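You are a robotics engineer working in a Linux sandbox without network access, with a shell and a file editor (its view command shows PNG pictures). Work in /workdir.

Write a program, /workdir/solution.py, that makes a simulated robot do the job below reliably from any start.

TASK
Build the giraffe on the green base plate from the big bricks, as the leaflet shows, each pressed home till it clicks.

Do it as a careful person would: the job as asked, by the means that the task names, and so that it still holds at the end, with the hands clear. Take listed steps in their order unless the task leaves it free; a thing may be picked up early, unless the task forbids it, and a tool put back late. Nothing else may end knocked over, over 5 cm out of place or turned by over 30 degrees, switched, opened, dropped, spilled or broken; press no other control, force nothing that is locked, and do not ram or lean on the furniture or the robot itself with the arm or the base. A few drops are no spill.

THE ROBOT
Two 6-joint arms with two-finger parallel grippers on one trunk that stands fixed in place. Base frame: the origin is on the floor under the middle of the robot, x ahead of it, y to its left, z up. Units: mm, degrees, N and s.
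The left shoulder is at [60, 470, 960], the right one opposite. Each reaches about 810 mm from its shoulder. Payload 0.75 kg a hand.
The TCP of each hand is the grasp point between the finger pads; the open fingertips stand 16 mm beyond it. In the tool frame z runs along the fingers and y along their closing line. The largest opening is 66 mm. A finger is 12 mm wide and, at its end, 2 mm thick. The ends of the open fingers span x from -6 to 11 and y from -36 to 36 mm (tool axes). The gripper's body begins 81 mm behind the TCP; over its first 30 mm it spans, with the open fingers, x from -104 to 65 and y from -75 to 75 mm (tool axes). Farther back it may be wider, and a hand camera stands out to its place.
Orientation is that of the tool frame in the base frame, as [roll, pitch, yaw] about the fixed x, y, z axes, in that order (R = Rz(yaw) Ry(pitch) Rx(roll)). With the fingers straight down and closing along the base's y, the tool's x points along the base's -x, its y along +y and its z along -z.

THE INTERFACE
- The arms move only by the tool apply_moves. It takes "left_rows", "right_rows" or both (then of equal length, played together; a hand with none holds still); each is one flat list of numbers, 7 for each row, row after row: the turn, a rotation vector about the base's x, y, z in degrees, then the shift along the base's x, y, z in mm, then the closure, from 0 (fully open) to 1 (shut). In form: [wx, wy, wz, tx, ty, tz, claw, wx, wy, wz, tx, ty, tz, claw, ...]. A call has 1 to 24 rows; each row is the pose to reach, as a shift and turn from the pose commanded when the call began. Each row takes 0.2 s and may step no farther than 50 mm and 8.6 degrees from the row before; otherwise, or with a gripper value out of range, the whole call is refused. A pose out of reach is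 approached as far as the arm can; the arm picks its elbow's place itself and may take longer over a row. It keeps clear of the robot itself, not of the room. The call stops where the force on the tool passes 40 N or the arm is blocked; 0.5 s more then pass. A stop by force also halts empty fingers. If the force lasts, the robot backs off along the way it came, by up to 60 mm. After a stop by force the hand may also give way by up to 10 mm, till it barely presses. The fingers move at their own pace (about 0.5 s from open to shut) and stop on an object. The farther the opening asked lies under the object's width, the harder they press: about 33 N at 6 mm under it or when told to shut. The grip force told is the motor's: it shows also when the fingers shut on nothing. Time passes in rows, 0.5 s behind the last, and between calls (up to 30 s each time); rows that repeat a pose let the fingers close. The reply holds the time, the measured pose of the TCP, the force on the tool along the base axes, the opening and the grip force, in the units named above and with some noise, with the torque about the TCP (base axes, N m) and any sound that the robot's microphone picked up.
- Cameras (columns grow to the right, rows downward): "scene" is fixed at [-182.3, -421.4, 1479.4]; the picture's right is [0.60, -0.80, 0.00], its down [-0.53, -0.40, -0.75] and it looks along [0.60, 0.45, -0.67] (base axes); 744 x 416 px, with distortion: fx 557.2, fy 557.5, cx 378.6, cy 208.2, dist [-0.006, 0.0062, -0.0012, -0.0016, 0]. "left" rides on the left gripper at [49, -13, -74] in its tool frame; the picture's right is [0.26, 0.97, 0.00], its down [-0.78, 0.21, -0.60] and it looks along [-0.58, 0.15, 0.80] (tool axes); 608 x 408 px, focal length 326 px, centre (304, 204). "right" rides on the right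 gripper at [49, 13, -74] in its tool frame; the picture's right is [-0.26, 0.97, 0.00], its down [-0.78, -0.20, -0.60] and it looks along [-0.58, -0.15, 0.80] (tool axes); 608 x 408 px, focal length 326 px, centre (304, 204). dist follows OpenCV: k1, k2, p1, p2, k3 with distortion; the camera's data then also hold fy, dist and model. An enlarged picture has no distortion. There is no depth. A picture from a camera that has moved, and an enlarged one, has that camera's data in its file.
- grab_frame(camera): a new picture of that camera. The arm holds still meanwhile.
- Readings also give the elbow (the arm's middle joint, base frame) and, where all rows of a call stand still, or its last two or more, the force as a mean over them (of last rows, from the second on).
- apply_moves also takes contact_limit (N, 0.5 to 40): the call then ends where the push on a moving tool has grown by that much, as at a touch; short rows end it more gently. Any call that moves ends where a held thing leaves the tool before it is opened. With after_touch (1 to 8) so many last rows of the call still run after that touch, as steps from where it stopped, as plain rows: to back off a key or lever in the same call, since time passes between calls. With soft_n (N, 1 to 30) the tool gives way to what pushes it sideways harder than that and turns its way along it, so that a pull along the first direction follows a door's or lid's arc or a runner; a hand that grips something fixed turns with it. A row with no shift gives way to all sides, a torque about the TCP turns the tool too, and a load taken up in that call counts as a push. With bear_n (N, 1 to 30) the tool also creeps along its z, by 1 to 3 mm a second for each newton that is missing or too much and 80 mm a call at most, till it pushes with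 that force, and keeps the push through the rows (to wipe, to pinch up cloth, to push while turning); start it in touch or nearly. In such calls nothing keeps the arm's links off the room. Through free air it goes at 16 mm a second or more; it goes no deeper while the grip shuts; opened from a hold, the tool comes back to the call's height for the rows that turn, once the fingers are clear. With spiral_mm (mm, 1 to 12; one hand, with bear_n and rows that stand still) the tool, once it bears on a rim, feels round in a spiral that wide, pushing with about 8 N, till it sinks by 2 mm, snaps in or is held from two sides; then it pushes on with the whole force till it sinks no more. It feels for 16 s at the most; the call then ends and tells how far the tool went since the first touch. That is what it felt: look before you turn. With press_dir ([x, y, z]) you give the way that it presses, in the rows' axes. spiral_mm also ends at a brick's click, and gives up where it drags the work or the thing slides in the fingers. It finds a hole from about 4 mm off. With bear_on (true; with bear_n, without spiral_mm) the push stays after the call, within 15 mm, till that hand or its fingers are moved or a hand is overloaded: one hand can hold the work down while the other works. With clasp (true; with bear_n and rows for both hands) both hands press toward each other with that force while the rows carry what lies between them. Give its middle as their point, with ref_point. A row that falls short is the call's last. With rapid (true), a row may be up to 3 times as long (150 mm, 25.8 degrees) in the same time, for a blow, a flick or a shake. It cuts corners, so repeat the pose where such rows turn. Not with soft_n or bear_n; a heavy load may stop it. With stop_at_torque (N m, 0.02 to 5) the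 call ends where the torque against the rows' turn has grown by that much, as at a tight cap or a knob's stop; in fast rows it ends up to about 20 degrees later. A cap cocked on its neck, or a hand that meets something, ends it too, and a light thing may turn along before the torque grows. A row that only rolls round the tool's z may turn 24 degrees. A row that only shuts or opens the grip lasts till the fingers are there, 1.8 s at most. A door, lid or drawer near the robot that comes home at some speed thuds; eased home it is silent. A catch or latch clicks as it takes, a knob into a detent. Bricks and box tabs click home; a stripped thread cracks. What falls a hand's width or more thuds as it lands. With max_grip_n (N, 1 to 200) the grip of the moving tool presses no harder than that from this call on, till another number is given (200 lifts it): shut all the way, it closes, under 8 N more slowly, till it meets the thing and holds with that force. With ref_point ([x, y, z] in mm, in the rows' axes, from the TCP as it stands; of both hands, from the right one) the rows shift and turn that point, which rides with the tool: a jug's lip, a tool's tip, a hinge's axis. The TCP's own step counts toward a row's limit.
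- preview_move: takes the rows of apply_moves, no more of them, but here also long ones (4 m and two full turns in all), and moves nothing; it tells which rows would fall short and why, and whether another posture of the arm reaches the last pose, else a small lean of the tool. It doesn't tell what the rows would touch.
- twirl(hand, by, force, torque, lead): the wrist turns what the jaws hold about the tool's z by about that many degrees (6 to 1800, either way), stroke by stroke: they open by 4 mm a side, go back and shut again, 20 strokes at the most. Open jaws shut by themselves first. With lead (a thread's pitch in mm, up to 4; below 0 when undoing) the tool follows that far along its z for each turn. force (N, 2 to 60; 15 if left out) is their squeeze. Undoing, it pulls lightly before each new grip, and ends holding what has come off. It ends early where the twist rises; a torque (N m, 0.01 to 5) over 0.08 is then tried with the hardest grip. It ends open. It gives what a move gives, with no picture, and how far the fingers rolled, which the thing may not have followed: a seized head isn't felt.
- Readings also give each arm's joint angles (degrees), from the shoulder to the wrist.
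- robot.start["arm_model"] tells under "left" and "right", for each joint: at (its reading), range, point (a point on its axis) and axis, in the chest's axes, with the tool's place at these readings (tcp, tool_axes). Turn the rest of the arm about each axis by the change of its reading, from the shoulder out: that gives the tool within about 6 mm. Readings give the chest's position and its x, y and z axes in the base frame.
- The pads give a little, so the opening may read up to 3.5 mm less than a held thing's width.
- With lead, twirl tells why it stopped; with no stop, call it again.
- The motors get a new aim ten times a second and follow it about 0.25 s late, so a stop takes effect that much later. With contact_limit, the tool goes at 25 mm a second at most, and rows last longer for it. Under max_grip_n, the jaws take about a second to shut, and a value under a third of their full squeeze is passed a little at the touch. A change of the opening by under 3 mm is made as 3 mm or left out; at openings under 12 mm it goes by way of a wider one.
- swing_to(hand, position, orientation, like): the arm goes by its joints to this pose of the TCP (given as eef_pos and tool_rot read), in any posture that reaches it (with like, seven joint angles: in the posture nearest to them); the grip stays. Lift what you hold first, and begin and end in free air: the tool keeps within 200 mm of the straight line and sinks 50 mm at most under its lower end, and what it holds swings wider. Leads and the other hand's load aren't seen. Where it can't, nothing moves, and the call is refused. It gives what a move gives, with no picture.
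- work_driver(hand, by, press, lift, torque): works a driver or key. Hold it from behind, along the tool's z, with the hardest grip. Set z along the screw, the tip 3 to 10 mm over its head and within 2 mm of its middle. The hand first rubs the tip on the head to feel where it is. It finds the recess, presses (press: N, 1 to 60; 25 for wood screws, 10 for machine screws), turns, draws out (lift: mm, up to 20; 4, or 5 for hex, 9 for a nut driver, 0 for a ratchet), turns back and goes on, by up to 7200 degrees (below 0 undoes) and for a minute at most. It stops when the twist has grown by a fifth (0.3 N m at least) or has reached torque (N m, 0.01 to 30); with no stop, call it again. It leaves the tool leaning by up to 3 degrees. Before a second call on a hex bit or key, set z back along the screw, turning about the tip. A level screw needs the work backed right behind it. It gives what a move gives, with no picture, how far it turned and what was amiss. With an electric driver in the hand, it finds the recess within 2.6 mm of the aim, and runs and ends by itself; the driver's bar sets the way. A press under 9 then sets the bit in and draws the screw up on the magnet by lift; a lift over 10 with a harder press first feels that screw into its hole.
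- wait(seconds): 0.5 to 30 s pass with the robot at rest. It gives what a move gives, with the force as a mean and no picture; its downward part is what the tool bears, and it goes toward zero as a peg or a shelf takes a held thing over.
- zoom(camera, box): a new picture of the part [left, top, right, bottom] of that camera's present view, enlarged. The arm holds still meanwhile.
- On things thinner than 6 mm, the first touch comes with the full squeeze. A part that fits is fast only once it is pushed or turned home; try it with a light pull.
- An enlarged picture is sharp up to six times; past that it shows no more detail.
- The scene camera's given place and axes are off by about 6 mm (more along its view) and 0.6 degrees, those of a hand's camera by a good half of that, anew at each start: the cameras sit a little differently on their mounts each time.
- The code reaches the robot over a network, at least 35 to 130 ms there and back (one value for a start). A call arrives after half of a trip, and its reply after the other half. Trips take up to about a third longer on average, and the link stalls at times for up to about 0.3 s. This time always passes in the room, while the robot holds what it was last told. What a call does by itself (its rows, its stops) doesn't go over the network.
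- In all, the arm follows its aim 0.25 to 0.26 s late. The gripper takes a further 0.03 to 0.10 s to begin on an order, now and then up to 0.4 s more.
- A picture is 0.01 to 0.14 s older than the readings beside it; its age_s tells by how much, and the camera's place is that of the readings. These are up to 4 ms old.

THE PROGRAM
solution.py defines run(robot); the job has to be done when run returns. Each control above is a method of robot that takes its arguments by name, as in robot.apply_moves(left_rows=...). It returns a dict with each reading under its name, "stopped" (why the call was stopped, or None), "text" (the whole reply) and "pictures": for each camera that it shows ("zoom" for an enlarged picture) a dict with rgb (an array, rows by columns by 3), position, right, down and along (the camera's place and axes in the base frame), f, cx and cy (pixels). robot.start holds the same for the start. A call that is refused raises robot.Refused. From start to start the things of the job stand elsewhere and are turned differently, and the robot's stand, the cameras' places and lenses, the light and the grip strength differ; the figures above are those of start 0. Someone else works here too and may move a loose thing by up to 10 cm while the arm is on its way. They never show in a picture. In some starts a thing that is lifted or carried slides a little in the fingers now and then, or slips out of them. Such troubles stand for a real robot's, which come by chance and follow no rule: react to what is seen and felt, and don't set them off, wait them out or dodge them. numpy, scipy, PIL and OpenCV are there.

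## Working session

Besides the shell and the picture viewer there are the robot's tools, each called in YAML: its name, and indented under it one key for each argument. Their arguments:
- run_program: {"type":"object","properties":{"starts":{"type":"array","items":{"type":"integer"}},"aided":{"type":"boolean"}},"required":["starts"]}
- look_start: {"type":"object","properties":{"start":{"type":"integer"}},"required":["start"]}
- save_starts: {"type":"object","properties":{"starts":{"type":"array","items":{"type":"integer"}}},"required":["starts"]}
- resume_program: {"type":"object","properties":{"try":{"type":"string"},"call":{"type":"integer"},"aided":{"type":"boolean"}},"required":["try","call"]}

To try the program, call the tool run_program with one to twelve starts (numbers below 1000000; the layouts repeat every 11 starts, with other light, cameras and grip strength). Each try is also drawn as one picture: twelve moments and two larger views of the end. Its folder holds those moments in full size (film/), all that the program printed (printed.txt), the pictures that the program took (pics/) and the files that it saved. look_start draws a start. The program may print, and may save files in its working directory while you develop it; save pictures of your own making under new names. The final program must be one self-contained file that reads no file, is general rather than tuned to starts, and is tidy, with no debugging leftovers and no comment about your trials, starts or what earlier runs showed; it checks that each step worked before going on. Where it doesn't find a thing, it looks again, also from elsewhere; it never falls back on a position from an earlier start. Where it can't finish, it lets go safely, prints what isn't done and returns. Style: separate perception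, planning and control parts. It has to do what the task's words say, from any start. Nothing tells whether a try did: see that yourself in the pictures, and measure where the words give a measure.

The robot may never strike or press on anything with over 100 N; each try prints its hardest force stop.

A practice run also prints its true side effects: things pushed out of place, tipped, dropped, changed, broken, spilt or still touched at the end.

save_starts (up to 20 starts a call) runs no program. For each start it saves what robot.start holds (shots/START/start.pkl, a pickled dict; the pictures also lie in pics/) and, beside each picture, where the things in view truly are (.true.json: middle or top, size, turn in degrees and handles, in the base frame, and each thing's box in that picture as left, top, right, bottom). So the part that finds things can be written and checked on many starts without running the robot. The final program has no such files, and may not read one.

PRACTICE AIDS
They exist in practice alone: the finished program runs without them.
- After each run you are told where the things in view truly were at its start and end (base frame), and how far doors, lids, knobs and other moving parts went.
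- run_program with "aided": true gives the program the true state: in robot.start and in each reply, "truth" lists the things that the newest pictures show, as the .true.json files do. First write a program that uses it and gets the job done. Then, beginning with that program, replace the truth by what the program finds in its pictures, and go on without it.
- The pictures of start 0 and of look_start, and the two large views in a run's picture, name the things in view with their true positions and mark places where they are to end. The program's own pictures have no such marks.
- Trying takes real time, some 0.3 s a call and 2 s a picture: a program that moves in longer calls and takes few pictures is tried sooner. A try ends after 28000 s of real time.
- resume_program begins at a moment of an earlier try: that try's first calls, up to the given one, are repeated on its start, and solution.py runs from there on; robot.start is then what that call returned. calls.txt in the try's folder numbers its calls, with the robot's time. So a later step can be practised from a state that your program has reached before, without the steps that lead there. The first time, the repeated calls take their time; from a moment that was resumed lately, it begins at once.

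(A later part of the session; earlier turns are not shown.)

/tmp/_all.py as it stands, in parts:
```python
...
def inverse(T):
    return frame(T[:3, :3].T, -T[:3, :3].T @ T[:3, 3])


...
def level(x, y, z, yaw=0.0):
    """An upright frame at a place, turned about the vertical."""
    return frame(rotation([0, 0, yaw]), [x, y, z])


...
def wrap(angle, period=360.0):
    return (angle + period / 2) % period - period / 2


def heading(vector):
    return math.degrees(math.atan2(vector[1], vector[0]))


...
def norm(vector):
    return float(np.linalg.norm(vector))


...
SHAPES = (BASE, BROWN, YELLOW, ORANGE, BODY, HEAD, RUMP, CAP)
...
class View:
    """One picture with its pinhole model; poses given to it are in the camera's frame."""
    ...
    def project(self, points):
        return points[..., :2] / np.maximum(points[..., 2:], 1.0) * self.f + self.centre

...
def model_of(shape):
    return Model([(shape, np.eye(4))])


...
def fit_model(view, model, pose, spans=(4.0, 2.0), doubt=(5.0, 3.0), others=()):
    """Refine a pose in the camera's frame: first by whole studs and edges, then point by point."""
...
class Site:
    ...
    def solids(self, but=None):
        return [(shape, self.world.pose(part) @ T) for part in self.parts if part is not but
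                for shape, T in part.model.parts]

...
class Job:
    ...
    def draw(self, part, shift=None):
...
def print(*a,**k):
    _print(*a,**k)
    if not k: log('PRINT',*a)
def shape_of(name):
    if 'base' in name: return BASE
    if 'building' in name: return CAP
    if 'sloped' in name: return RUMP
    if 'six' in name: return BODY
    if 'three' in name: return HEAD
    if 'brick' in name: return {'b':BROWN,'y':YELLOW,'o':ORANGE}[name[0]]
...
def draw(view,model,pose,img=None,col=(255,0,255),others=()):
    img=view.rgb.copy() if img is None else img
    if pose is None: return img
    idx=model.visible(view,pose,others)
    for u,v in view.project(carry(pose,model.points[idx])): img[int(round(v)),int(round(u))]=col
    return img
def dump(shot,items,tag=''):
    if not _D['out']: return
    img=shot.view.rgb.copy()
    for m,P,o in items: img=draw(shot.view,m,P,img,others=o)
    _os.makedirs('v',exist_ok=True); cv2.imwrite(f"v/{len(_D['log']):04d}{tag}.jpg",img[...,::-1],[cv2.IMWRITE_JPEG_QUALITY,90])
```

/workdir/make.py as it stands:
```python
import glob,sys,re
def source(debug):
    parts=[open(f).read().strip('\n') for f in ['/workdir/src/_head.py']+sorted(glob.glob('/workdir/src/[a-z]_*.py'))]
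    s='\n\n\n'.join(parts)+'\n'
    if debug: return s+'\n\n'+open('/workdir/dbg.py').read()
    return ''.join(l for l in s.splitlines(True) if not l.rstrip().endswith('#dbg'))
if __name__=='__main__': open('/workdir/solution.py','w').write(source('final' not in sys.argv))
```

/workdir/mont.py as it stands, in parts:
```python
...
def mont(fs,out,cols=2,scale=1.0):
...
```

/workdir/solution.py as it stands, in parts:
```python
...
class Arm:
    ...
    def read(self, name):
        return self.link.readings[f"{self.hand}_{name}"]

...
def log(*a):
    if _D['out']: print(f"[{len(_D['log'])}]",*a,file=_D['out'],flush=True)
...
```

View /workdir/runs/016_start1/film.png

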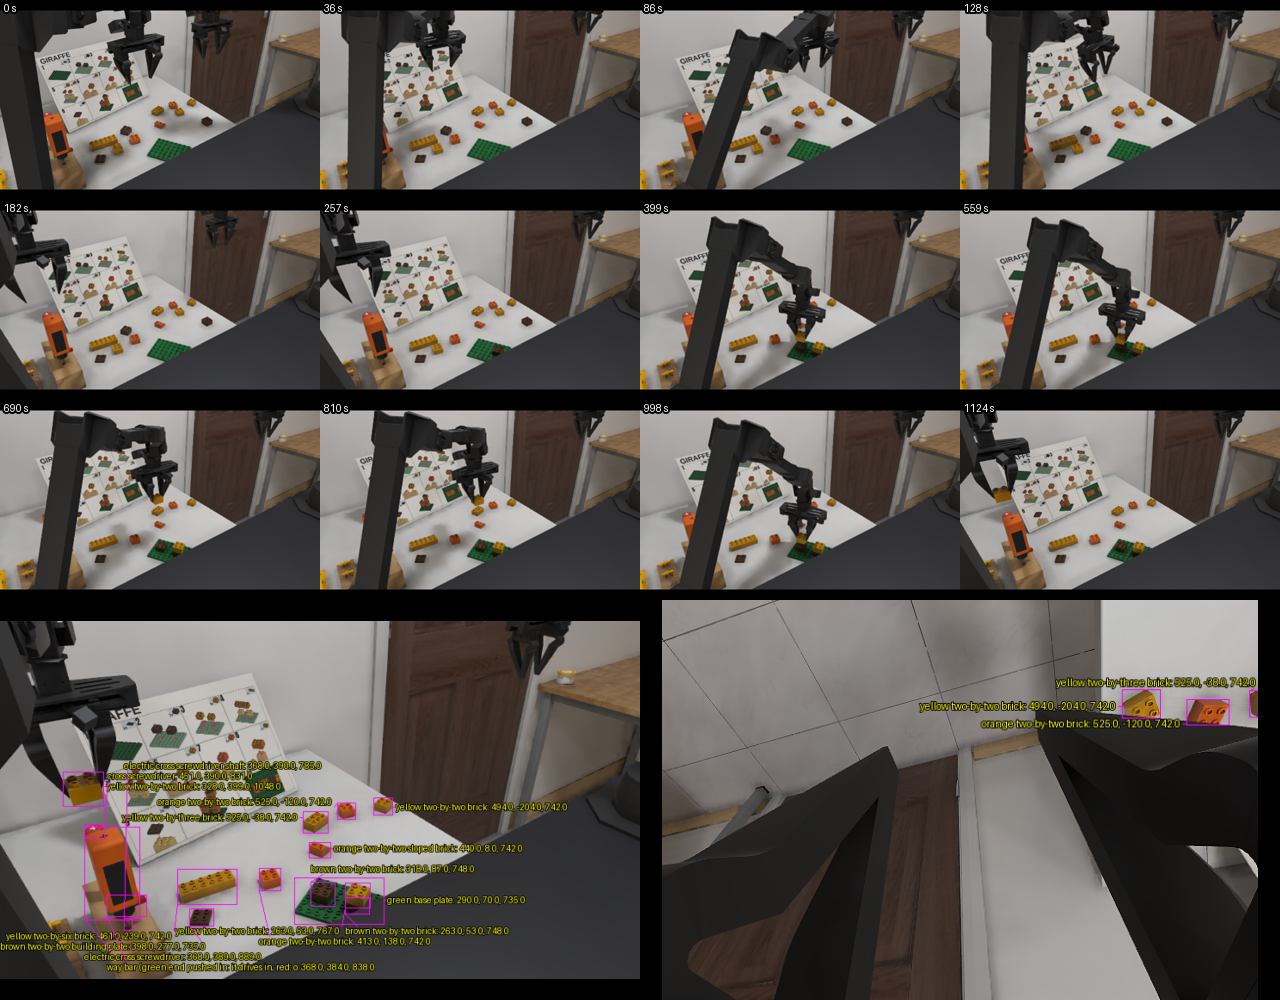

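```bash
cd /workdir && sed -n '150,420p' runs/016_start1/out.txt | grep -v "examine\|route" | cut -c1-170
```

```text
[120]   entered yellow 2x2 brick True 0.5 [ 494.19 -205.45   21.19] err [ 1.23 -2.36] 0.2
[121]   entered orange sloped brick True 0.4 [440.47   7.97 110.67] err [ 0.07 -0.22] -0.4
[122]   entered orange 2x2 brick True 0.3 [ 525.29 -121.11  -14.38] err [ 0.68 -1.29] -0.4
[123]   entered yellow 2x2 brick True 0.5 [ 463.7  -109.65  -13.14] err [ 0.65 -0.54] -0.5
[124]   entered brown 2x2 brick True 0.4 [478.89 140.17  31.91] err [0.35 0.52] -0.0
[129] SEARCH ['brown 2x2 brick'] left [620.1  23.5   0. ]
[132]   entered yellow 2x3 brick True 0.4 [525.23 -37.84 108.44] err [0.03 0.13] 0.4
[133]   entered yellow 2x2 brick True 0.4 [ 463.68 -109.61  -13.17] err [ 0.76 -1.33] -0.4
[134]   entered orange 2x2 brick True 0.4 [ 525.28 -121.05  -14.31] err [ 0.53 -1.9 ] -0.3
[135]   entered yellow 2x2 brick True 2.4 [ 494.2  -205.39   21.16] err [  4.45 -19.09] 0.4
[137] SEARCH ['brown 2x2 brick'] right [330.1  -23.51   0.  ]
[141]   entered green base plate True 1.3 [294.79  67.77  32.24] err [-0.43 -2.45] 0.2
[142]   entered yellow 2x3 brick True 0.8 [527.01 -37.15 108.64] err [3.78 0.62] 0.7
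[143]   entered orange sloped brick True 0.5 [441.99   8.45 110.88] err [2.8  0.23] -0.1
[144]   entered yellow 2x2 brick True 0.6 [ 465.62 -109.14  -13.05] err [ 4.39 -0.82] -0.1
[145]   entered brown 2x2 plate False 2.4 [ 350.41 -163.57   -0.79] err [ -52.04 -434.85] 34.1
[146]   entered orange 2x2 brick True 0.6 [ 527.25 -120.18  -14.12] err [ 4.3  -0.89] 0.0
[147]   entered yellow 2x2 brick True 0.6 [ 496.42 -204.53   21.36] err [ 4.64 -2.09] 0.6
[151] SEARCH ['brown 2x2 brick'] right [430.1  -23.51   0.  ]
[154]   entered green base plate True 0.2 [294.75  68.    32.22] err [ 1.41 -0.22] 0.2
[155]   entered yellow 2x2 brick True 0.5 [ 496.35 -204.51   21.39] err [ 2.67 -0.29] 0.5
[156]   entered yellow 2x6 brick True 1.0 [461.79 240.23  84.66] err [1.13 3.18] 0.8
[157]   entered yellow 2x3 brick True 0.6 [527.21 -36.73 108.67] err [2.72 1.37] 0.6
[158]   entered yellow 2x2 brick True 0.4 [ 465.84 -108.72  -13.06] err [2.86 0.16] -0.2
[159]   entered orange 2x2 brick True 0.7 [ 527.41 -120.04  -14.08] err [3.11 0.05] 0.0
[160]   entered orange sloped brick True 0.4 [442.07   8.67 110.89] err [2.15 0.62] -0.2
[161]   entered brown 2x2 brick True 0.7 [480.04 140.9   32.16] err [1.76 1.93] 0.3
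[162]   entered orange 2x2 brick True 0.6 [414.23 138.78 -11.17] err [1.76 2.38] -0.2
[164] SEARCH ['brown 2x2 brick'] right [530.1  -23.51   0.  ]
[167]   entered brown 2x2 brick True 0.7 [480.18 140.96  32.23] err [1.11 2.31] 0.4
[168]   entered yellow 2x3 brick True 0.5 [527.38 -36.94 108.69] err [2.62 0.85] 0.6
[169]   entered orange sloped brick True 0.4 [442.27   8.57 110.91] err [1.87 0.55] -0.1
[170]   entered yellow 2x2 brick True 0.4 [ 466.01 -108.99  -13.06] err [ 3.12 -0.22] -0.2
[171]   entered yellow 2x2 brick True 0.6 [ 496.87 -204.51   21.42] err [ 3.32 -1.75] 0.2
[172]   entered orange 2x2 brick True 0.5 [ 527.69 -120.19  -14.08] err [ 3.23 -0.62] -0.2
[176] SEARCH ['brown 2x2 brick'] right [620.1  -23.51   0.  ]
[180]   entered yellow 2x6 brick True 0.7 [461.97 240.16  84.69] err [0.63 2.6 ] 0.7
[181]   entered yellow 2x3 brick True 0.3 [527.56 -36.68 108.7 ] err [2.14 1.36] 0.7
[182]   entered brown 2x2 plate False 2.8 [482.22 151.61  31.99] err [  82.2  -137.32] -23.0
[186] SEARCH ['brown 2x2 brick'] left [330.1  164.46   0.  ]
[190]   entered yellow 2x6 brick True 0.6 [462.04 240.16  84.7 ] err [2.27 0.91] 0.9
[191]   entered orange sloped brick True 0.6 [442.38   8.82 110.96] err [2.82 0.49] 0.1
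[192]   entered orange 2x2 brick True 0.2 [414.42 138.94 -11.11] err [1.55 1.03] -0.0
[193]   entered brown 2x2 brick False 0.4 [480.17 141.16  32.05] err [1.87 1.41] 0.1
[194]   entered yellow 2x2 brick True 0.4 [403.37 213.87  -8.84] err [1.76 1.37] 0.2
[195]   entered brown 2x2 plate False 0.2 [398.57 278.61 -34.91] err [0.69 1.85] 0.2
[197] SEARCH ['brown 2x2 brick'] left [430.1  164.46   0.  ]
[201]   entered yellow 2x6 brick True 0.5 [462.12 239.98  84.69] err [0.62 1.14] 0.7
[202]   entered yellow 2x3 brick True 0.5 [527.62 -36.89 108.69] err [3.19 0.43] 0.7
[203]   entered orange 2x2 brick False 2.8 [415.09 138.82 -11.95] err [4.   1.76] -0.8
[204]   entered yellow 2x2 brick True 0.3 [403.51 213.69  -8.85] err [1.29 0.81] 0.2
[205]   entered brown 2x2 brick True 0.6 [480.38 140.92  32.  ] err [1.66 0.74] -0.1
[206]   entered brown 2x2 plate True 0.3 [398.72 278.41 -34.9 ] err [0.66 1.68] 0.2
[208] SEARCH ['brown 2x2 brick'] left [530.1  164.46   0.  ]
[212]   entered yellow 2x6 brick False 3.3 [461.6 240.2  84.5] err [1.88 1.1 ] 0.6
[213]   entered yellow 2x3 brick True 0.5 [527.52 -36.85 108.72] err [1.5  0.95] 0.7
[214]   entered orange 2x2 brick True 0.5 [ 527.87 -120.08  -14.03] err [ 3.08 -1.  ] 0.1
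[215]   entered brown 2x2 plate False 2.9 [482.48 141.2   31.75] err [  82.91 -135.81] -22.9
[219] SEARCH ['brown 2x2 brick'] left [620.1  164.46   0.  ]
[226] SEARCH ['brown 2x2 brick'] right [ 330.1  -164.53    0.  ]
[230]   entered brown 2x2 brick False 0.3 [ 346.3  -157.45   -0.97] err [ 2.51 -1.44] 0.0
[231]   entered yellow 2x3 brick True 0.6 [527.71 -36.79 108.73] err [3.81 1.52] 0.8
[232]   entered orange sloped brick True 0.5 [442.71   8.69 110.98] err [3.92 1.65] -0.2
[233]   entered yellow 2x2 brick True 0.6 [ 466.57 -108.82  -13.02] err [4.72 0.49] -0.0
[234]   entered yellow 2x2 brick True 0.5 [ 497.47 -204.27   21.45] err [ 4.46 -0.16] 0.5
[235]   entered orange 2x2 brick True 0.6 [ 528.28 -119.89  -14.01] err [4.8  0.29] -0.0
[237] SEARCH ['brown 2x2 brick'] right [ 430.1  -164.53    0.  ]
[240]   entered yellow 2x3 brick True 0.5 [527.88 -36.63 108.74] err [2.7  1.44] 0.8
[241]   entered brown 2x2 brick True 1.5 [ 346.67 -156.91   -0.84] err [2.98 0.33] 0.1
[242]   entered yellow 2x2 brick True 0.4 [ 497.47 -204.26   21.43] err [ 3.47 -0.24] 0.3
[243]   entered yellow 2x2 brick True 0.3 [ 466.61 -108.72  -13.01] err [3.67 0.23] 0.1
[244]   entered orange 2x2 brick True 0.5 [ 528.19 -119.92  -14.02] err [3.61 0.09] -0.1
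[248] SEARCH ['brown 2x2 brick'] right [ 530.1  -164.53    0.  ]
[251]   entered orange sloped brick True 0.4 [442.8    8.84 110.94] err [2.6  1.49] -0.2
[252]   entered yellow 2x2 brick True 0.3 [ 466.61 -108.74  -13.03] err [3.43 0.08] -0.2
[253]   entered yellow 2x2 brick True 0.4 [ 497.47 -204.2    21.41] err [ 3.11 -0.25] 0.3
[254]   entered orange 2x2 brick True 0.3 [ 528.21 -119.88  -14.04] err [3.25 0.03] -0.3
[257] SEARCH ['brown 2x2 brick'] right [ 620.1  -164.53    0.  ]
[260]   entered yellow 2x3 brick True 0.5 [527.94 -36.53 108.73] err [3.24 2.14] 0.7
[261]   entered orange 2x2 brick True 0.3 [ 528.32 -119.79  -14.04] err [3.45 0.52] -0.1
[263] SEARCH ['brown 2x2 brick'] left [330.1  328.93   0.  ]
[267]   entered yellow 2x6 brick True 0.5 [462.24 240.64  84.77] err [1.73 1.14] 0.8
[268]   entered brown 2x2 plate False 0.3 [398.86 278.53 -34.68] err [1.08 1.55] 0.3
[269] SEARCH ['brown 2x2 brick'] left [430.1  328.93   0.  ]
[272]   entered yellow 2x6 brick True 0.5 [461.89 240.63  84.8 ] err [0.36 1.34] 0.8
[273]   entered orange 2x2 brick True 0.5 [414.8  139.13 -10.97] err [1.62 0.81] 0.2
[274]   entered yellow 2x2 brick True 0.3 [403.33 214.08  -8.72] err [1.36 1.  ] 0.5
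[275]   entered brown 2x2 plate True 0.5 [398.66 278.77 -34.7 ] err [0.32 2.06] 0.4
[276] SEARCH ['brown 2x2 brick'] left [530.1  328.93   0.  ]
[280] SEARCH ['brown 2x2 brick'] left [620.1  328.93   0.  ]
[283] SEARCH ['brown 2x2 brick'] right [ 330.1  -329.07    0.  ]
[287]   entered brown 2x2 plate False 2.5 [ 350.16 -152.71   -0.95] err [ -50.77 -432.87] 34.0
[288]   entered yellow 2x2 brick True 0.7 [ 497.25 -204.07   21.44] err [4.06 0.18] 0.6
[288] SEARCH ['brown 2x2 brick'] right [ 430.1  -329.07    0.  ]
[291]   entered yellow 2x2 brick True 0.6 [ 466.39 -108.53  -13.  ] err [3.38 1.62] 0.0
[291] SEARCH ['brown 2x2 brick'] right [ 530.1  -329.07    0.  ]
[294]   entered orange 2x2 brick True 0.4 [ 527.97 -119.72  -14.03] err [2.67 0.65] -0.0
[295] SEARCH ['brown 2x2 brick'] right [ 620.1  -329.07    0.  ]
[297] SEARCH ['brown 2x2 brick'] left [330.1  164.46   0.  ]
[301]   entered green base plate True 1.1 [295.48  68.32  32.26] err [1.4  1.84] 0.4
[302]   entered yellow 2x2 brick True 0.5 [403.56 213.87  -8.74] err [2.18 0.54] 0.3
[303]   entered orange 2x2 brick True 0.5 [414.78 139.11 -11.12] err [2.12 1.1 ] -0.1
[304]   entered yellow 2x3 brick True 1.0 [527.77 -36.56 108.73] err [4.64 0.12] 0.5
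[305]   entered brown 2x2 brick False 0.6 [480.57 141.22  32.31] err [2.73 0.97] 0.3
[306]   entered yellow 2x2 brick True 0.8 [ 466.53 -108.65  -13.04] err [ 5.69 -1.97] -0.0
```

```bash
cd /workdir && grep -n "table\|PICK" runs/016_start1/out.txt | head; awk '/ table /{f=1} f' runs/016_start1/out.txt | grep -v "examine\|route" | head -210 | cut -c1-150
```

```text
477:[346] table 725.4029711346558 [('left', array([-0.37,  0.16,  0.28,  0.14, -0.61,  4.63])), ('right', array([ 0.43, -0.05,  0.65, -0.64, -2.37, -1.23]))] Counter()
478:[346] PICK brown 2x2 brick left [480.64 141.37] cost 0 lean 0
510:[373] PICK brown 2x2 brick right [ 346.52 -157.58] cost 16 lean 0
522:[390] PICK brown 2x2 brick left [337.59 -19.98] cost 0 lean 0
558:[421] PICK yellow 2x2 brick left [403.83 213.78] cost 0 lean 0
588:[441] PICK yellow 2x2 brick right [ 466.68 -108.64] cost 0 lean 0
607:[458] PICK yellow 2x2 brick left [359.35  -6.81] cost 0 lean 0
[346] table 725.4029711346558 [('left', array([-0.37,  0.16,  0.28,  0.14, -0.61,  4.63])), ('right', array([ 0.43, -0.05,  0.65, -0.64, -2.37, -1.23]
[346] PICK brown 2x2 brick left [480.64 141.37] cost 0 lean 0
[349]   entered brown 2x2 brick True 0.5 [480.93 142.12  32.15] err [2.22 2.42] 0.2
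[351]   entered brown 2x2 brick True 0.1 [481.05 142.15  32.14] err [2.07 2.08] 0.2
[354]   grasp miss [ 1.63 -0.1   0.34  0.12 -0.38  0.2 ]
[355]   gap 30.7 25.4
[357]   in hand 0.90 [ 2.09 -0.26 21.87] moved [-0.98 -0.26 -0.47 -0.33 -0.37 -0.03]
[357] SEAT brown 2x2 brick left 180.0
[360]   in hand 0.78 [ 2.18 -0.34 21.75] moved [ 0.08 -0.08 -0.11 -0.   -0.01 -0.24]
[360]   base 0.86 overlap 0.92 s 0.6 [295.82  69.69  32.26]
[360]   off [ 2.31  4.38 26.34  0.47 -0.02  0.57]
[361]    at [0.29 0.12 2.57 0.03 0.14 0.37] landing [-0.27  1.21]
[362]    at [0.18 0.44 1.18 0.01 0.12 0.37] landing [-0.08  0.94]
[363]    at [-0.02  0.38  0.19 -0.21  0.15 -0.05] landing [-0.06  0.46]
[364]    at [ 0.2   0.15 -0.01 -0.28  0.11 -0.05] landing [0.2  0.15]
[365]    landed [ 0.17 -0.18 -0.81 -0.4   0.19 -0.02] [-1.2, 2.8, 4.4]
[366]   in hand 0.76 [ 2.1  -0.23 21.83] moved [-0.08  0.11  0.08 -0.18  0.09 -0.09]
[366]   base 0.84 overlap 0.88 s 0.4 [295.87  69.83  32.23]
[366]   off [-0.09  0.2   3.13  0.06 -0.16  0.09]
[366]   CAUGHT after 1
[367]    push 4 [269.07  52.58 735.42] [0.0, 0.5, 9.9] 0
[368]    !! None ['heard: click']
[368]    push 8 [268.93  52.75 732.92] [-0.5, 2.7, 11.2] 1
[369]    push 12 [268.92  52.76 732.92] [-1.0, 1.3, 15.0] 1
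[373]   base 0.83 overlap 0.94 s 0.2 [295.61  70.47  32.15]
[373]   inspect 0.81 [ 0.1  -0.12  0.22] 0.3167132103549098
[373] BUILT brown 2x2 brick 1
[373] PICK brown 2x2 brick right [ 346.52 -157.58] cost 16 lean 0
[377]   entered brown 2x2 brick True 1.0 [ 346.29 -156.53   -1.11] err [ 2.02 -0.47] -0.1
[380]   grasp miss [ 0.33 -0.96 -0.84 -0.24  0.16  0.1 ]
[381]   gap 30.9 24.6
[383]   in hand 0.86 [ 2.26  0.12 19.66] moved [ 0.31  0.12 -1.71  0.2  -0.23 -0.37]
[383] SET DOWN brown 2x2 brick [336.1 -20.7]
[385]   in hand 0.86 [ 2.28  0.11 19.67] moved [ 0.01 -0.01  0.01  0.05  0.03  0.02]
[387]   down miss [ 1.44  0.68  1.96  0.1  -0.14 -0.12]
[390] PICK brown 2x2 brick left [337.59 -19.98] cost 0 lean 0
[393]   entered brown 2x2 brick True 0.3 [338.39 -18.75 -31.72] err [2.53 1.48] 0.2
[395]   entered brown 2x2 brick True 0.1 [338.52 -18.78 -31.67] err [2.5  1.21] 0.3
[399]   grasp miss [-0.27  1.68 -1.22  0.6   0.25 -0.02]
[400]   gap 30.9 25.2
[402]   in hand 0.89 [ 2.14 -0.36 21.31] moved [-0.57 -0.36  0.12  0.06 -0.33 -0.01]
[402] SEAT brown 2x2 brick left 270.0
[404]   in hand 0.80 [ 2.25 -0.43 21.2 ] moved [ 0.12 -0.06 -0.11  0.04  0.11 -0.14]
[404]   base 0.81 overlap 0.83 s 0.6 [295.73  70.22  32.2 ]
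[404]   off [ 1.07  0.43 26.87  0.44 -0.75  0.22]
[405]    at [-0.35 -0.14  3.91 -0.19 -0.24  0.26] landing [-1.39  1.38]
[406]    at [-0.59  0.27  1.32  0.08  0.16  0.13] landing [-0.94  0.79]
[407]    at [-0.16 -0.27  1.21 -0.06  0.06  0.13] landing [-0.48  0.21]
[408]    at [-0.06 -0.17  1.11 -0.05  0.06  0.13] landing [-0.36  0.27]
[409]    at [-0.06 -0.17  1.11 -0.05  0.06  0.13] landing [-0.36  0.27]
[410]    at [ 0.06 -0.19  0.82 -0.11  0.04  0.15] landing [-0.16  0.14]
[411]    landed [ 0.32 -0.02 -1.18 -0.25 -0.15  0.06] [-0.9, 1.1, 3.1]
[412]   in hand 0.82 [ 2.26 -0.42 21.14] moved [ 0.    0.   -0.06 -0.08 -0.2   0.01]
[412]   base 0.82 overlap 0.84 s 0.2 [295.96  70.32  32.17]
[412]   off [ 0.17  0.01  3.26  0.07 -0.13  0.03]
[412]   CAUGHT after 1
[413]    push 4 [323.16  87.34 736.07] [-0.6, 0.0, 5.7] 1
[414]    push 8 [323.07  87.44 736.07] [-0.5, -1.1, 9.3] 1
[415]    push 12 [322.48  88.35 733.17] [-0.6, 0.1, 12.2] 1
[416]    push 16 [322.47  88.48 733.18] [2.0, -3.3, 13.3] 1
[417]    !! None ['heard: click']
[417]    push 20 [322.54  88.47 733.08] [1.5, -2.7, 16.2] 2
[421]   base 0.82 overlap 0.81 s 0.6 [294.1   70.16  31.95]
[421]   inspect 0.82 [ 0.05 -0.07  0.07] 0.14745705603260076
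[421] BUILT brown 2x2 brick 1
[421] PICK yellow 2x2 brick left [403.83 213.78] cost 0 lean 0
[423]   entered yellow 2x6 brick True 0.6 [462.51 240.2   84.68] err [2.4  1.17] 0.7
[423]   entered yellow 2x2 brick True 0.2 [404.03 213.76  -8.7 ] err [2.08 0.68] 0.2
[423]   entered brown 2x2 plate True 0.3 [399.36 278.25  55.08] err [1.54 1.55] 0.1
[425]   grasp miss [-1.14 -0.16 -1.21  0.08  0.24  0.12]
[426]   gap 30.9 24.9
[428]   in hand 0.83 [ 2.71 -0.34 20.56] moved [ 0.56 -0.34 -0.15 -0.1  -0.35 -0.06]
[428] SEAT yellow 2x2 brick left 270.0
[430]   in hand 0.86 [ 2.84 -0.4  20.5 ] moved [ 0.13 -0.06 -0.06  0.09  0.35 -0.15]
[430]   base 0.83 overlap 0.83 s 0.3 [293.54  70.24  31.95]
[430]   off [-1.53  1.77 24.59  0.05  0.64  0.11]
[431]    at [ 1.1  -1.27  2.76 -0.35 -0.18 -0.08] landing [ 0.57 -0.21]
[432]    at [ 0.11 -0.46  0.47 -0.07 -0.23 -0.37] landing [ 0.02 -0.28]
[433]    landed [-0.74  0.73 -1.12  0.17 -0.1  -0.28] [0.3, 1.4, 3.3]
[434]   in hand 0.81 [ 2.83 -0.42 20.39] moved [-0.01 -0.03 -0.11  0.04 -0.34  0.02]
[434]   base 0.81 overlap 0.84 s 0.4 [292.85  70.89  31.71]
[434]   off [ 0.16  0.07  3.2   0.16 -0.24 -0.06]
[434]   CAUGHT after 1
[435]    push 4 [265.65  54.02 755.2 ] [1.4, -0.7, 7.4] 2
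[436]    !! None ['heard: click']
[436]    push 8 [265.36  54.89 752.02] [-0.3, 2.9, 10.6] 3
[437]    push 12 [265.35  54.91 752.01] [0.2, 2.9, 14.8] 3
[441]   base 0.80 overlap 0.88 s 0.1 [292.64  70.8   31.59]
[441]   inspect 0.88 [-0.09  0.12  0.35] 0.4525467716685384
[441] BUILT yellow 2x2 brick 1
[441] PICK yellow 2x2 brick right [ 466.68 -108.64] cost 0 lean 0
[444]   entered yellow 2x2 brick True 0.4 [ 466.04 -108.24  -13.09] err [2.63 0.98] -0.1
[444]   entered orange 2x2 brick True 0.5 [ 528.33 -119.73  -14.07] err [3.14 0.31] -0.1
[446]   entered yellow 2x2 brick True 0.2 [ 466.57 -108.15  -12.98] err [3.55 0.87] -0.0
[446]   entered orange 2x2 brick True 0.5 [ 528.35 -119.7   -14.07] err [3.66 0.46] -0.1
[448]   grasp miss [ 0.74 -0.34 -0.66  0.09 -0.08  0.23]
[449]   gap 30.9 24.8
[451]   in hand 0.87 [ 4.99  0.15 20.66] moved [ 0.05  0.15 -0.77  0.13 -0.13  0.12]
[451] SET DOWN yellow 2x2 brick [357.29  -8.7 ]
[453]   in hand 0.85 [ 4.96  0.07 20.72] moved [-0.03 -0.08  0.06  0.14 -0.01 -0.06]
[455]   down miss [ 1.93  1.72  1.8   0.46 -0.41 -0.19]
[458] PICK yellow 2x2 brick left [359.35  -6.81] cost 0 lean 0
[461]   entered yellow 2x2 brick True 0.7 [362.46  -5.62  56.49] err [4.08 0.84] 0.5
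[463]   entered yellow 2x2 brick True 0.5 [362.65  -5.61  56.49] err [3.66 0.25] 0.4
[466]   grasp miss [ 0.44 -0.56  0.06  0.02 -0.13 -0.08]
[467]   gap 30.7 25.4
[469]   in hand 0.88 [ 3.19 -0.4  21.87] moved [-0.7  -0.4  -0.18  0.06 -0.4   0.01]
[469] SEAT yellow 2x2 brick left 270.0
[471]   in hand 0.86 [ 3.28 -0.41 21.93] moved [ 0.09 -0.01  0.06 -0.05  0.58 -0.06]
[471]   base overlap 0.7608407899613491
[471] PRINT Step 4: the base plate is not where it was; trying again.
[473] SEARCH ['green base plate'] left [322.27  83.97   0.  ]
[476] SEARCH ['green base plate'] left [242.27  83.97   0.  ]
[479]   entered orange 2x2 brick True 0.6 [415.08 138.91 -11.09] err [3.98 0.45] -0.1
[481] SEARCH ['green base plate'] left [402.27  83.97   0.  ]
[484]   entered brown 2x2 plate True 0.3 [399.26 278.19  55.09] err [0.9  1.16] 0.2
[484] SEARCH ['green base plate'] left [322.27 203.97   0.  ]
[487]   entered green base plate False 0.8 [292.89  70.15  31.66] err [ 2.74 -0.16] 0.6
[488] SEAT yellow 2x2 brick left 270.0
[490]   in hand 0.84 [ 3.32 -0.36 22.02] moved [ 0.04  0.06  0.08 -0.11 -0.01  0.02]
[490]   base overlap 0.7615537283810604
[490] PRINT Step 4: the base plate is not where it was; trying again.
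[492] SEARCH ['green base plate'] left [319.51  84.98   0.  ]
[495] SEARCH ['green base plate'] left [239.51  84.98   0.  ]
[499] SEARCH ['green base plate'] left [399.51  84.98   0.  ]
[502]   entered brown 2x2 plate True 0.3 [399.14 278.33  55.1 ] err [1.61 1.78] 0.1
[502] SEARCH ['green base plate'] left [319.51 204.98   0.  ]
[505]   entered green base plate False 0.5 [292.73  70.1   31.72] err [2.1  0.39] 0.7
[507] SEAT yellow 2x2 brick left 270.0
[509]   in hand 0.86 [ 3.35 -0.33 22.09] moved [ 0.03  0.03  0.07 -0.07 -0.   -0.01]
[509]   base overlap 0.7700317770716206
[509] PRINT Step 4: the base plate is not where it was; trying again.
[511] SEARCH ['green base plate'] left [319.23  84.91   0.  ]
[514] SEARCH ['green base plate'] left [239.23  84.91   0.  ]
[518] SEARCH ['green base plate'] left [399.23  84.91   0.  ]
[521]   entered brown 2x2 plate True 0.3 [399.11 278.34  55.14] err [1.3  1.47] 0.2
[521] SEARCH ['green base plate'] left [319.23 204.91   0.  ]
[524]   entered green base plate False 0.5 [292.95  70.54  31.74] err [2.61 0.87] 0.7
[526] SEAT yellow 2x2 brick left 270.0
[528]   in hand 0.84 [ 3.35 -0.3  22.18] moved [ 0.    0.03  0.09 -0.07  0.01 -0.05]
[528]   base overlap 0.761758534213624
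[528] PRINT Step 4: the base plate is not where it was; trying again.
[530] SEARCH ['green base plate'] left [322.73  86.85   0.  ]
[532] SEARCH ['green base plate'] left [242.73  86.85   0.  ]
[534] SEARCH ['green base plate'] left [402.73  86.85   0.  ]
[537]   entered brown 2x2 plate True 0.3 [399.08 278.37  55.16] err [1.9  1.97] 0.2
[537] SEARCH ['green base plate'] left [322.73 206.85   0.  ]
[540]   entered green base plate False 0.4 [293.19  70.63  31.76] err [2.65 0.53] 0.7
[541] SEAT yellow 2x2 brick left 270.0
[543]   in hand 0.83 [ 3.41 -0.27 22.18] moved [ 0.06  0.03 -0.01 -0.05  0.01  0.05]
[543]   base overlap 0.7565836984256896
[543] PRINT Step 4: the base plate is not where it was; trying again.
[545] SEARCH ['green base plate'] left [318.7  84.6   0. ]
[548] SEARCH ['green base plate'] left [238.7  84.6   0. ]
[551] SEARCH ['green base plate'] left [398.7  84.6   0. ]
[554]   entered brown 2x2 plate True 0.3 [399.05 278.4   55.17] err [1.26 2.11] 0.2
[554] SEARCH ['green base plate'] left [318.7 204.6   0. ]
[557]   entered green base plate False 0.4 [293.07  70.34  31.75] err [2.95 0.56] 0.7
[558] SEAT yellow 2x2 brick left 270.0
[560]   in hand 0.84 [ 3.43 -0.26 22.2 ] moved [ 0.02  0.01  0.02 -0.07 -0.07  0.04]
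[560]   base overlap 0.7575150300601202
[560] PRINT Step 4: the base plate is not where it was; trying again.
[562] SEARCH ['green base plate'] left [317.62  85.74   0.  ]
[565] SEARCH ['green base plate'] left [237.62  85.74   0.  ]
[568] SEARCH ['green base plate'] left [397.62  85.74   0.  ]
[571]   entered brown 2x2 plate True 0.3 [399.02 278.43  55.18] err [1.46 1.85] 0.2
[571] SEARCH ['green base plate'] left [317.62 205.74   0.  ]
[574]   entered green base plate False 0.4 [293.14  70.85  31.81] err [3.1  0.78] 0.8
[575] SEAT yellow 2x2 brick left 270.0
[577]   in hand 0.85 [ 3.42 -0.29 22.27] moved [-0.01 -0.03  0.08  0.05 -0.01  0.03]
[577]   base overlap 0.752144941422412
[577] PRINT Step 4: the base plate is not where it was; trying again.
[579] SEARCH ['green base plate'] left [321.26  91.59   0.  ]
[581] SEARCH ['green base plate'] left [241.26  91.59   0.  ]
[586] SEARCH ['green base plate'] left [401.26  91.59   0.  ]
[589]   entered brown 2x2 plate True 0.3 [398.97 278.48  55.18] err [1.13 2.57] 0.2
[589] SEARCH ['green base plate'] left [321.26 211.59   0.  ]
[592]   entered green base plate False 0.3 [292.53  70.59  31.69] err [2.33 0.6 ] 0.7
[592] SEAT yellow 2x2 brick left 270.0
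[594]   in hand 0.83 [ 3.48 -0.28 22.23] moved [ 0.06  0.01 -0.04 -0.08 -0.07  0.04]
[594]   base overlap 0.7787959404867475
[594] PRINT Step 4: the base plate is not where it was; trying again.
[596] SEARCH ['green base plate'] left [321.45  85.95   0.  ]
[599] SEARCH ['green base plate'] left [241.45  85.95   0.  ]
[601] SEARCH ['green base plate'] left [401.45  85.95   0.  ]
[604]   entered brown 2x2 plate True 0.3 [398.95 278.51  55.18] err [1.58 1.79] 0.2
[604] SEARCH ['green base plate'] left [321.45 205.95   0.  ]
[607]   entered green base plate False 0.4 [292.57  71.24  31.78] err [2.17 1.32] 0.7
[608] SEAT yellow 2x2 brick left 270.0
[610]   in hand 0.84 [ 3.5  -0.26 22.25] moved [ 0.02  0.03  0.02 -0.07 -0.06  0.01]
[610]   base overlap 0.7697857847091512
[610] PRINT Step 4: the base plate is not where it was; trying again.
[612] SEARCH ['green base plate'] left [317.88  87.8    0.  ]
[615] SEARCH ['green base plate'] left [237.88  87.8    0.  ]
[618] SEARCH ['green base plate'] left [397.88  87.8    0.  ]
[621]   entered brown 2x2 plate True 0.3 [398.93 278.54  55.18] err [1.28 2.21] 0.2
[621] SEARCH ['green base plate'] left [317.88 207.8    0.  ]
[624]   entered green base plate False 0.3 [292.45  71.25  31.76] err [2.4  1.48] 0.7
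[624] SEAT yellow 2x2 brick left 270.0
[626]   in hand 0.83 [ 3.53 -0.25 22.3 ] moved [ 0.02  0.01  0.05 -0.03  0.14 -0.06]
[626]   base overlap 0.7695117002569999
[626] PRINT Step 4: the base plate is not where it was; trying again.
[628] SEARCH ['green base plate'] left [319.16  88.48   0.  ]
[631] SEARCH ['green base plate'] left [239.16  88.48   0.  ]
[635] SEARCH ['green base plate'] left [399.16  88.48   0.  ]
[638]   entered brown 2x2 plate True 0.3 [398.9  278.57  55.18] err [1.1  1.82] 0.2
[638] SEARCH ['green base plate'] left [319.16 208.48   0.  ]
[641]   entered green base plate False 0.3 [292.16  71.35  31.67] err [1.87 1.31] 0.6
[642] SEAT yellow 2x2 brick left 270.0
[644]   in hand 0.85 [ 3.57 -0.25 22.3 ] moved [ 0.04  0.   -0.    0.01  0.02  0.01]
```

```bash
cd /workdir && ls runs/016_start1/ && ls runs/016_start1/pics | head -8 && ls runs/016_start1/pics | wc -l && cat load.py mont.py && head -20 runs/016_start1/calls.txt | cut -c1-150; python mont.py /tmp/m.png 3 0.85 runs/016_start1/v/0471.jpg runs/016_start1/v/0360.jpg runs/016_start1/v/0021.jpg runs/016_start1/v/0066.jpg runs/016_start1/v/0035.jpg runs/016_start1/v/0087.jpg
```

```text
calls.txt
film
film.png
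log.pkl
out.txt
pics
printed.txt
solution.py
v
000_left.json
000_left.png
000_right.json
000_right.png
000_scene.json
000_scene.png
010_left.json
010_left.png
1394
import make
_src=make.source(True); open('/tmp/_all.py','w').write(_src)
exec(compile(_src,'/tmp/_all.py','exec'))
import sys
from PIL import Image, ImageDraw
def mont(fs,out,cols=2,scale=1.0):
    ims=[Image.open(f).convert('RGB') if isinstance(f,str) else Image.fromarray(f) for f in fs]
    ims=[i.resize((int(i.width*scale),int(i.height*scale)),Image.LANCZOS) if scale!=1 else i for i in ims]
    w=max(i.width for i in ims);h=max(i.height for i in ims)
    W=Image.new('RGB',(w*cols,h*((len(ims)+cols-1)//cols)))
    d=ImageDraw.Draw(W)
    for j,i in enumerate(ims):
        W.paste(i,((j%cols)*w,(j//cols)*h))
        if isinstance(fs[j],str): d.text(((j%cols)*w+3,(j//cols)*h+3),fs[j].split('/')[-1],fill=(255,0,255))
    W.save(out)
if __name__=='__main__':
    mont(sys.argv[4:],sys.argv[1],int(sys.argv[2]),float(sys.argv[3]))
1 0.8 s apply_moves
2 1.7 s swing_to
3 2.4 s apply_moves
4 3.3 s swing_to
5 5.8 s apply_moves
6 8.6 s apply_moves
7 12.0 s apply_moves
8 12.0 s grab_frame
9 14.6 s apply_moves
10 14.7 s grab_frame
11 18.0 s apply_moves
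12 18.1 s grab_frame
13 21.4 s apply_moves
14 21.5 s grab_frame
15 24.1 s apply_moves
16 24.2 s grab_frame
17 24.3 s zoom
18 24.6 s zoom
19 24.7 s zoom
20 24.9 s zoom
```

View /tmp/m.png

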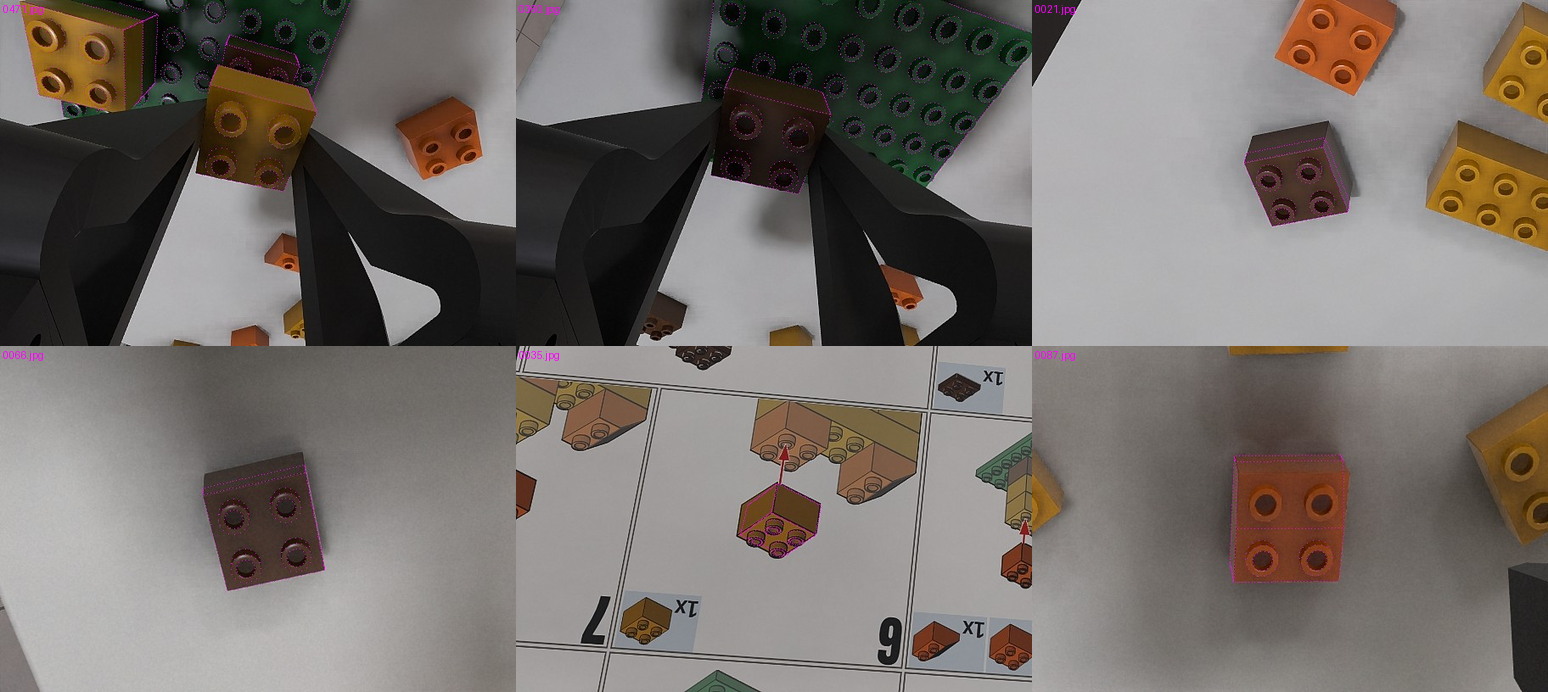

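```bash
cd /workdir && cat runs/016_start1/pics/017_*.json | head -c 900; ls runs/016_start1/pics | sed -n 8,30p | tr '\n' ' '; cat > replay.py <<'EOF'
# replays a recorded try through the program that made it
import pickle,glob,json,os,sys,numpy as np
from PIL import Image
class Done(BaseException): pass
def picture(path):
    d=json.load(open(path+'.json')); d=d.get('camera',d) if 'f' not in d else d
    d=dict(d); d['rgb']=np.array(Image.open(path+'.png').convert('RGB')); return d
class Fake:
    class Refused(Exception): pass
    def __init__(s,run,stop=10**9):
        s.run=run; s.start,s.log=pickle.load(open(run+'/log.pkl','rb')); s.n=0; s.stop=stop
        s.pics=sorted(glob.glob(run+'/pics/*.png'),key=lambda f:int(os.path.basename(f).split('_')[0]))
        s.bynum={int(os.path.basename(f).split('_')[0]):f[:-4] for f in s.pics}
    def __getattr__(s,name):
        def call(**kw):
            if s.n>=min(len(s.log),s.stop): raise Done
            nm,k,r=s.log[s.n]; s.n+=1
            assert nm==name,(s.n,nm,name)
            r=dict(r)
            if name in('grab_frame','zoom'):
                r['pictures']={('zoom' if name=='zoom' else kw['camera']):picture(s.bynum[s.n])}
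            return r
        return call
def program(run):
    src=open(run+'/solution.py').read(); g={'__name__':'prog'}
    exec(compile(src,run+'/solution.py','exec'),g); return g
EOF
```

```text
{"position": [215.6, 185.3, 1107.3], "right": [0.1732, 0.9848, -0.0085], "down": [0.7835, -0.1325, 0.6072], "along": [0.5969, -0.1118, -0.7945], "f": 326.4, "cx": 304.0, "cy": 204.0, "age_s": 0.086}010_left.png 012_left.json 012_left.png 015_left.json 015_left.png 017_left.json 017_left.png 020_left.json 020_left.png 021_zoom.json 021_zoom.png 022_zoom.json 022_zoom.png 023_zoom.json 023_zoom.png 024_zoom.json 024_zoom.png 025_zoom.json 025_zoom.png 026_zoom.json 026_zoom.png 027_zoom.json 027_zoom.png 
```

```bash
cd /workdir && python - <<'EOF'
import re
s=open('replay.py').read()
s=s.replace("s.bynum={int(os.path.basename(f).split('_')[0]):f[:-4] for f in s.pics}","s.bynum=dict(zip([i+1 for i,e in enumerate(s.log) if e[0] in('grab_frame','zoom')],[f[:-4] for f in s.pics[3:]]))")
open('replay.py','w').write(s)
EOF
cat > t17.py <<'EOF'
# collect identification cases from a recorded try
import sys,os,pickle,numpy as np,replay
run=os.path.abspath(sys.argv[1]); stop=int(sys.argv[2]); g=replay.program(run); R=replay.Fake(run,stop)
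print(len(R.bynum),len(R.pics))
os.makedirs('/tmp/rp',exist_ok=True); os.chdir('/tmp/rp')
cases=[]; S=g['Scout']; old=S.examine; 
shots={}
eshot=g['Eye'].shot
def shot(self,points=None):
    s=eshot(self,points); shots['last']=s; return s
g['Eye'].shot=shot
oo=S.outlines
def outl(self,shot,blob):
    r=oo(self,shot,blob); shots['out']=r; return r
S.outlines=outl
def ex(self,eye,shot,blob):
    cam=shot.camera; shots['last']=shot; tab=(self.world.table,self.world.table_doubt)
    sol=[(s.name,T) for s,T in self.site.solids()]
    r=old(self,eye,shot,blob)
    if shots['out']:
        c=shots['last'].view
        cases.append(dict(n=R.n,rgb=c.rgb,f=c.f,centre=c.centre,blocked=c.blocked,cam=cam,table=tab,colour=blob.colour,out=[(s.name,tuple(o)) for s,o in shots['out']],solids=sol,truth=R.start['truth'] if False else g['_D']['truth']))
    return r
S.examine=ex
try: g['run'](R)
except replay.Done: pass
pickle.dump(cases,open('/workdir/cases_%s.pkl'%os.path.basename(run)[:3],'wb')); print(len(cases))
EOF
time python t17.py runs/016_start1 356; diff <(head -400 /tmp/rp/out.txt) <(head -400 runs/016_start1/out.txt) | head -5
```

```text
694 697
243
real	0m33.999s
user	0m32.214s
sys	0m1.752s
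```

```bash
cd /workdir && cat > t18.py <<'EOF'
exec(open('load.py').read())
import pickle,sys
from mont import mont
SH={s.name:s for s in SHAPES}
def view_of(c):
    v=View(dict(rgb=c['rgb'],f=c['f'],cx=c['centre'][0]+.5,cy=c['centre'][1]+.5,right=[1,0,0],down=[0,1,0],along=[0,0,1],position=[0,0,0])); v.blocked=c['blocked']; return v
def true_of(c,T):
    mid=c['out'][0][1][0][:2,3]
    L=[t for t in T if shape_of(t['name']) and shape_of(t['name']).colour==c['colour'] and norm(mid-t['centre'][:2])<45]
    return min(L,key=lambda t:norm(mid-t['centre'][:2])) if L else None
if __name__=='__main__':
    cases=pickle.load(open('cases_016.pkl','rb'))
    T={ (t['name'],tuple(np.round(t['centre']))):t for c in cases for t in c['truth']}.values()
    ims=[]
    for c in cases:
        t=true_of(c,T)
        if t is None: continue
        sh=shape_of(t['name']); o=dict(c['out']).get(sh.name)
        if o is None: print(c['n'],'no outline',sh.name); continue
        v=view_of(c); g=inverse(c['cam'])@o[0]
        f=max((fit_model(v,model_of(sh),g@level(0,0,0,k)) for k in ((0,90,180,270) if sh.sloped else (0,))),key=lambda f:f.score)
        if f.score<0.75:
            print(c['n'],sh.name,round(f.score,2),'z',round(o[0][2,3]),np.round(c['table']),'yawerr',round(wrap(heading(o[0][:,0])-t['yaw'],90)),'scale',round(v.f/g[2,3],1))
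            im=draw(v,model_of(sh),g,col=(0,255,255)); im=draw(v,model_of(sh),f.pose,im)
            u=v.project(g[:3,3]).astype(int); im=np.pad(im,((150,150),(150,150),(0,0)))[u[1]:u[1]+300,u[0]:u[0]+300]
            ims.append(im)
    mont([i for i in ims if i.shape[:2]==(300,300)][:20],'/tmp/m.png',5)
EOF
python t18.py
```

```text
20 yellow 2x2 brick 0.68 z 702 [730.   9.] yawerr -4 scale 2.9
21 brown 2x2 brick 0.58 z 695 [730.   9.] yawerr -5 scale 2.7
29 orange sloped brick 0.65 z 707 [728.   8.] yawerr -2 scale 3.8
31 yellow 2x2 brick 0.62 z 705 [728.   8.] yawerr -1 scale 3.5
33 brown 2x2 brick 0.33 z 688 [729.   8.] yawerr 1 scale 3.1
41 brown 2x2 brick 0.71 z 706 [726.   6.] yawerr -1 scale 3.9
66 brown 2x2 brick 0.52 z 705 [727.   6.] yawerr -2 scale 3.4
79 yellow 2x2 brick 0.53 z 705 [730.   4.] yawerr 0 scale 3.0
86 yellow 2x2 brick 0.68 z 709 [730.   4.] yawerr 0 scale 3.6
87 orange 2x2 brick 0.59 z 707 [730.   4.] yawerr 0 scale 3.6
94 no outline brown 2x2 brick
135 yellow 2x2 brick 0.64 z 710 [728.   2.] yawerr 1 scale 3.3
145 no outline brown 2x2 brick
182 brown 2x2 brick 0.53 z 704 [727.   2.] yawerr -1 scale 3.5
287 brown 2x2 brick 0.4 z 699 [725.   1.] yawerr 1 scale 3.6
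295 yellow 2x2 brick 0.55 z 705 [726.   1.] yawerr 0 scale 3.7
345 brown 2x2 brick 0.63 z 709 [725.   1.] yawerr -1 scale 3.6
```

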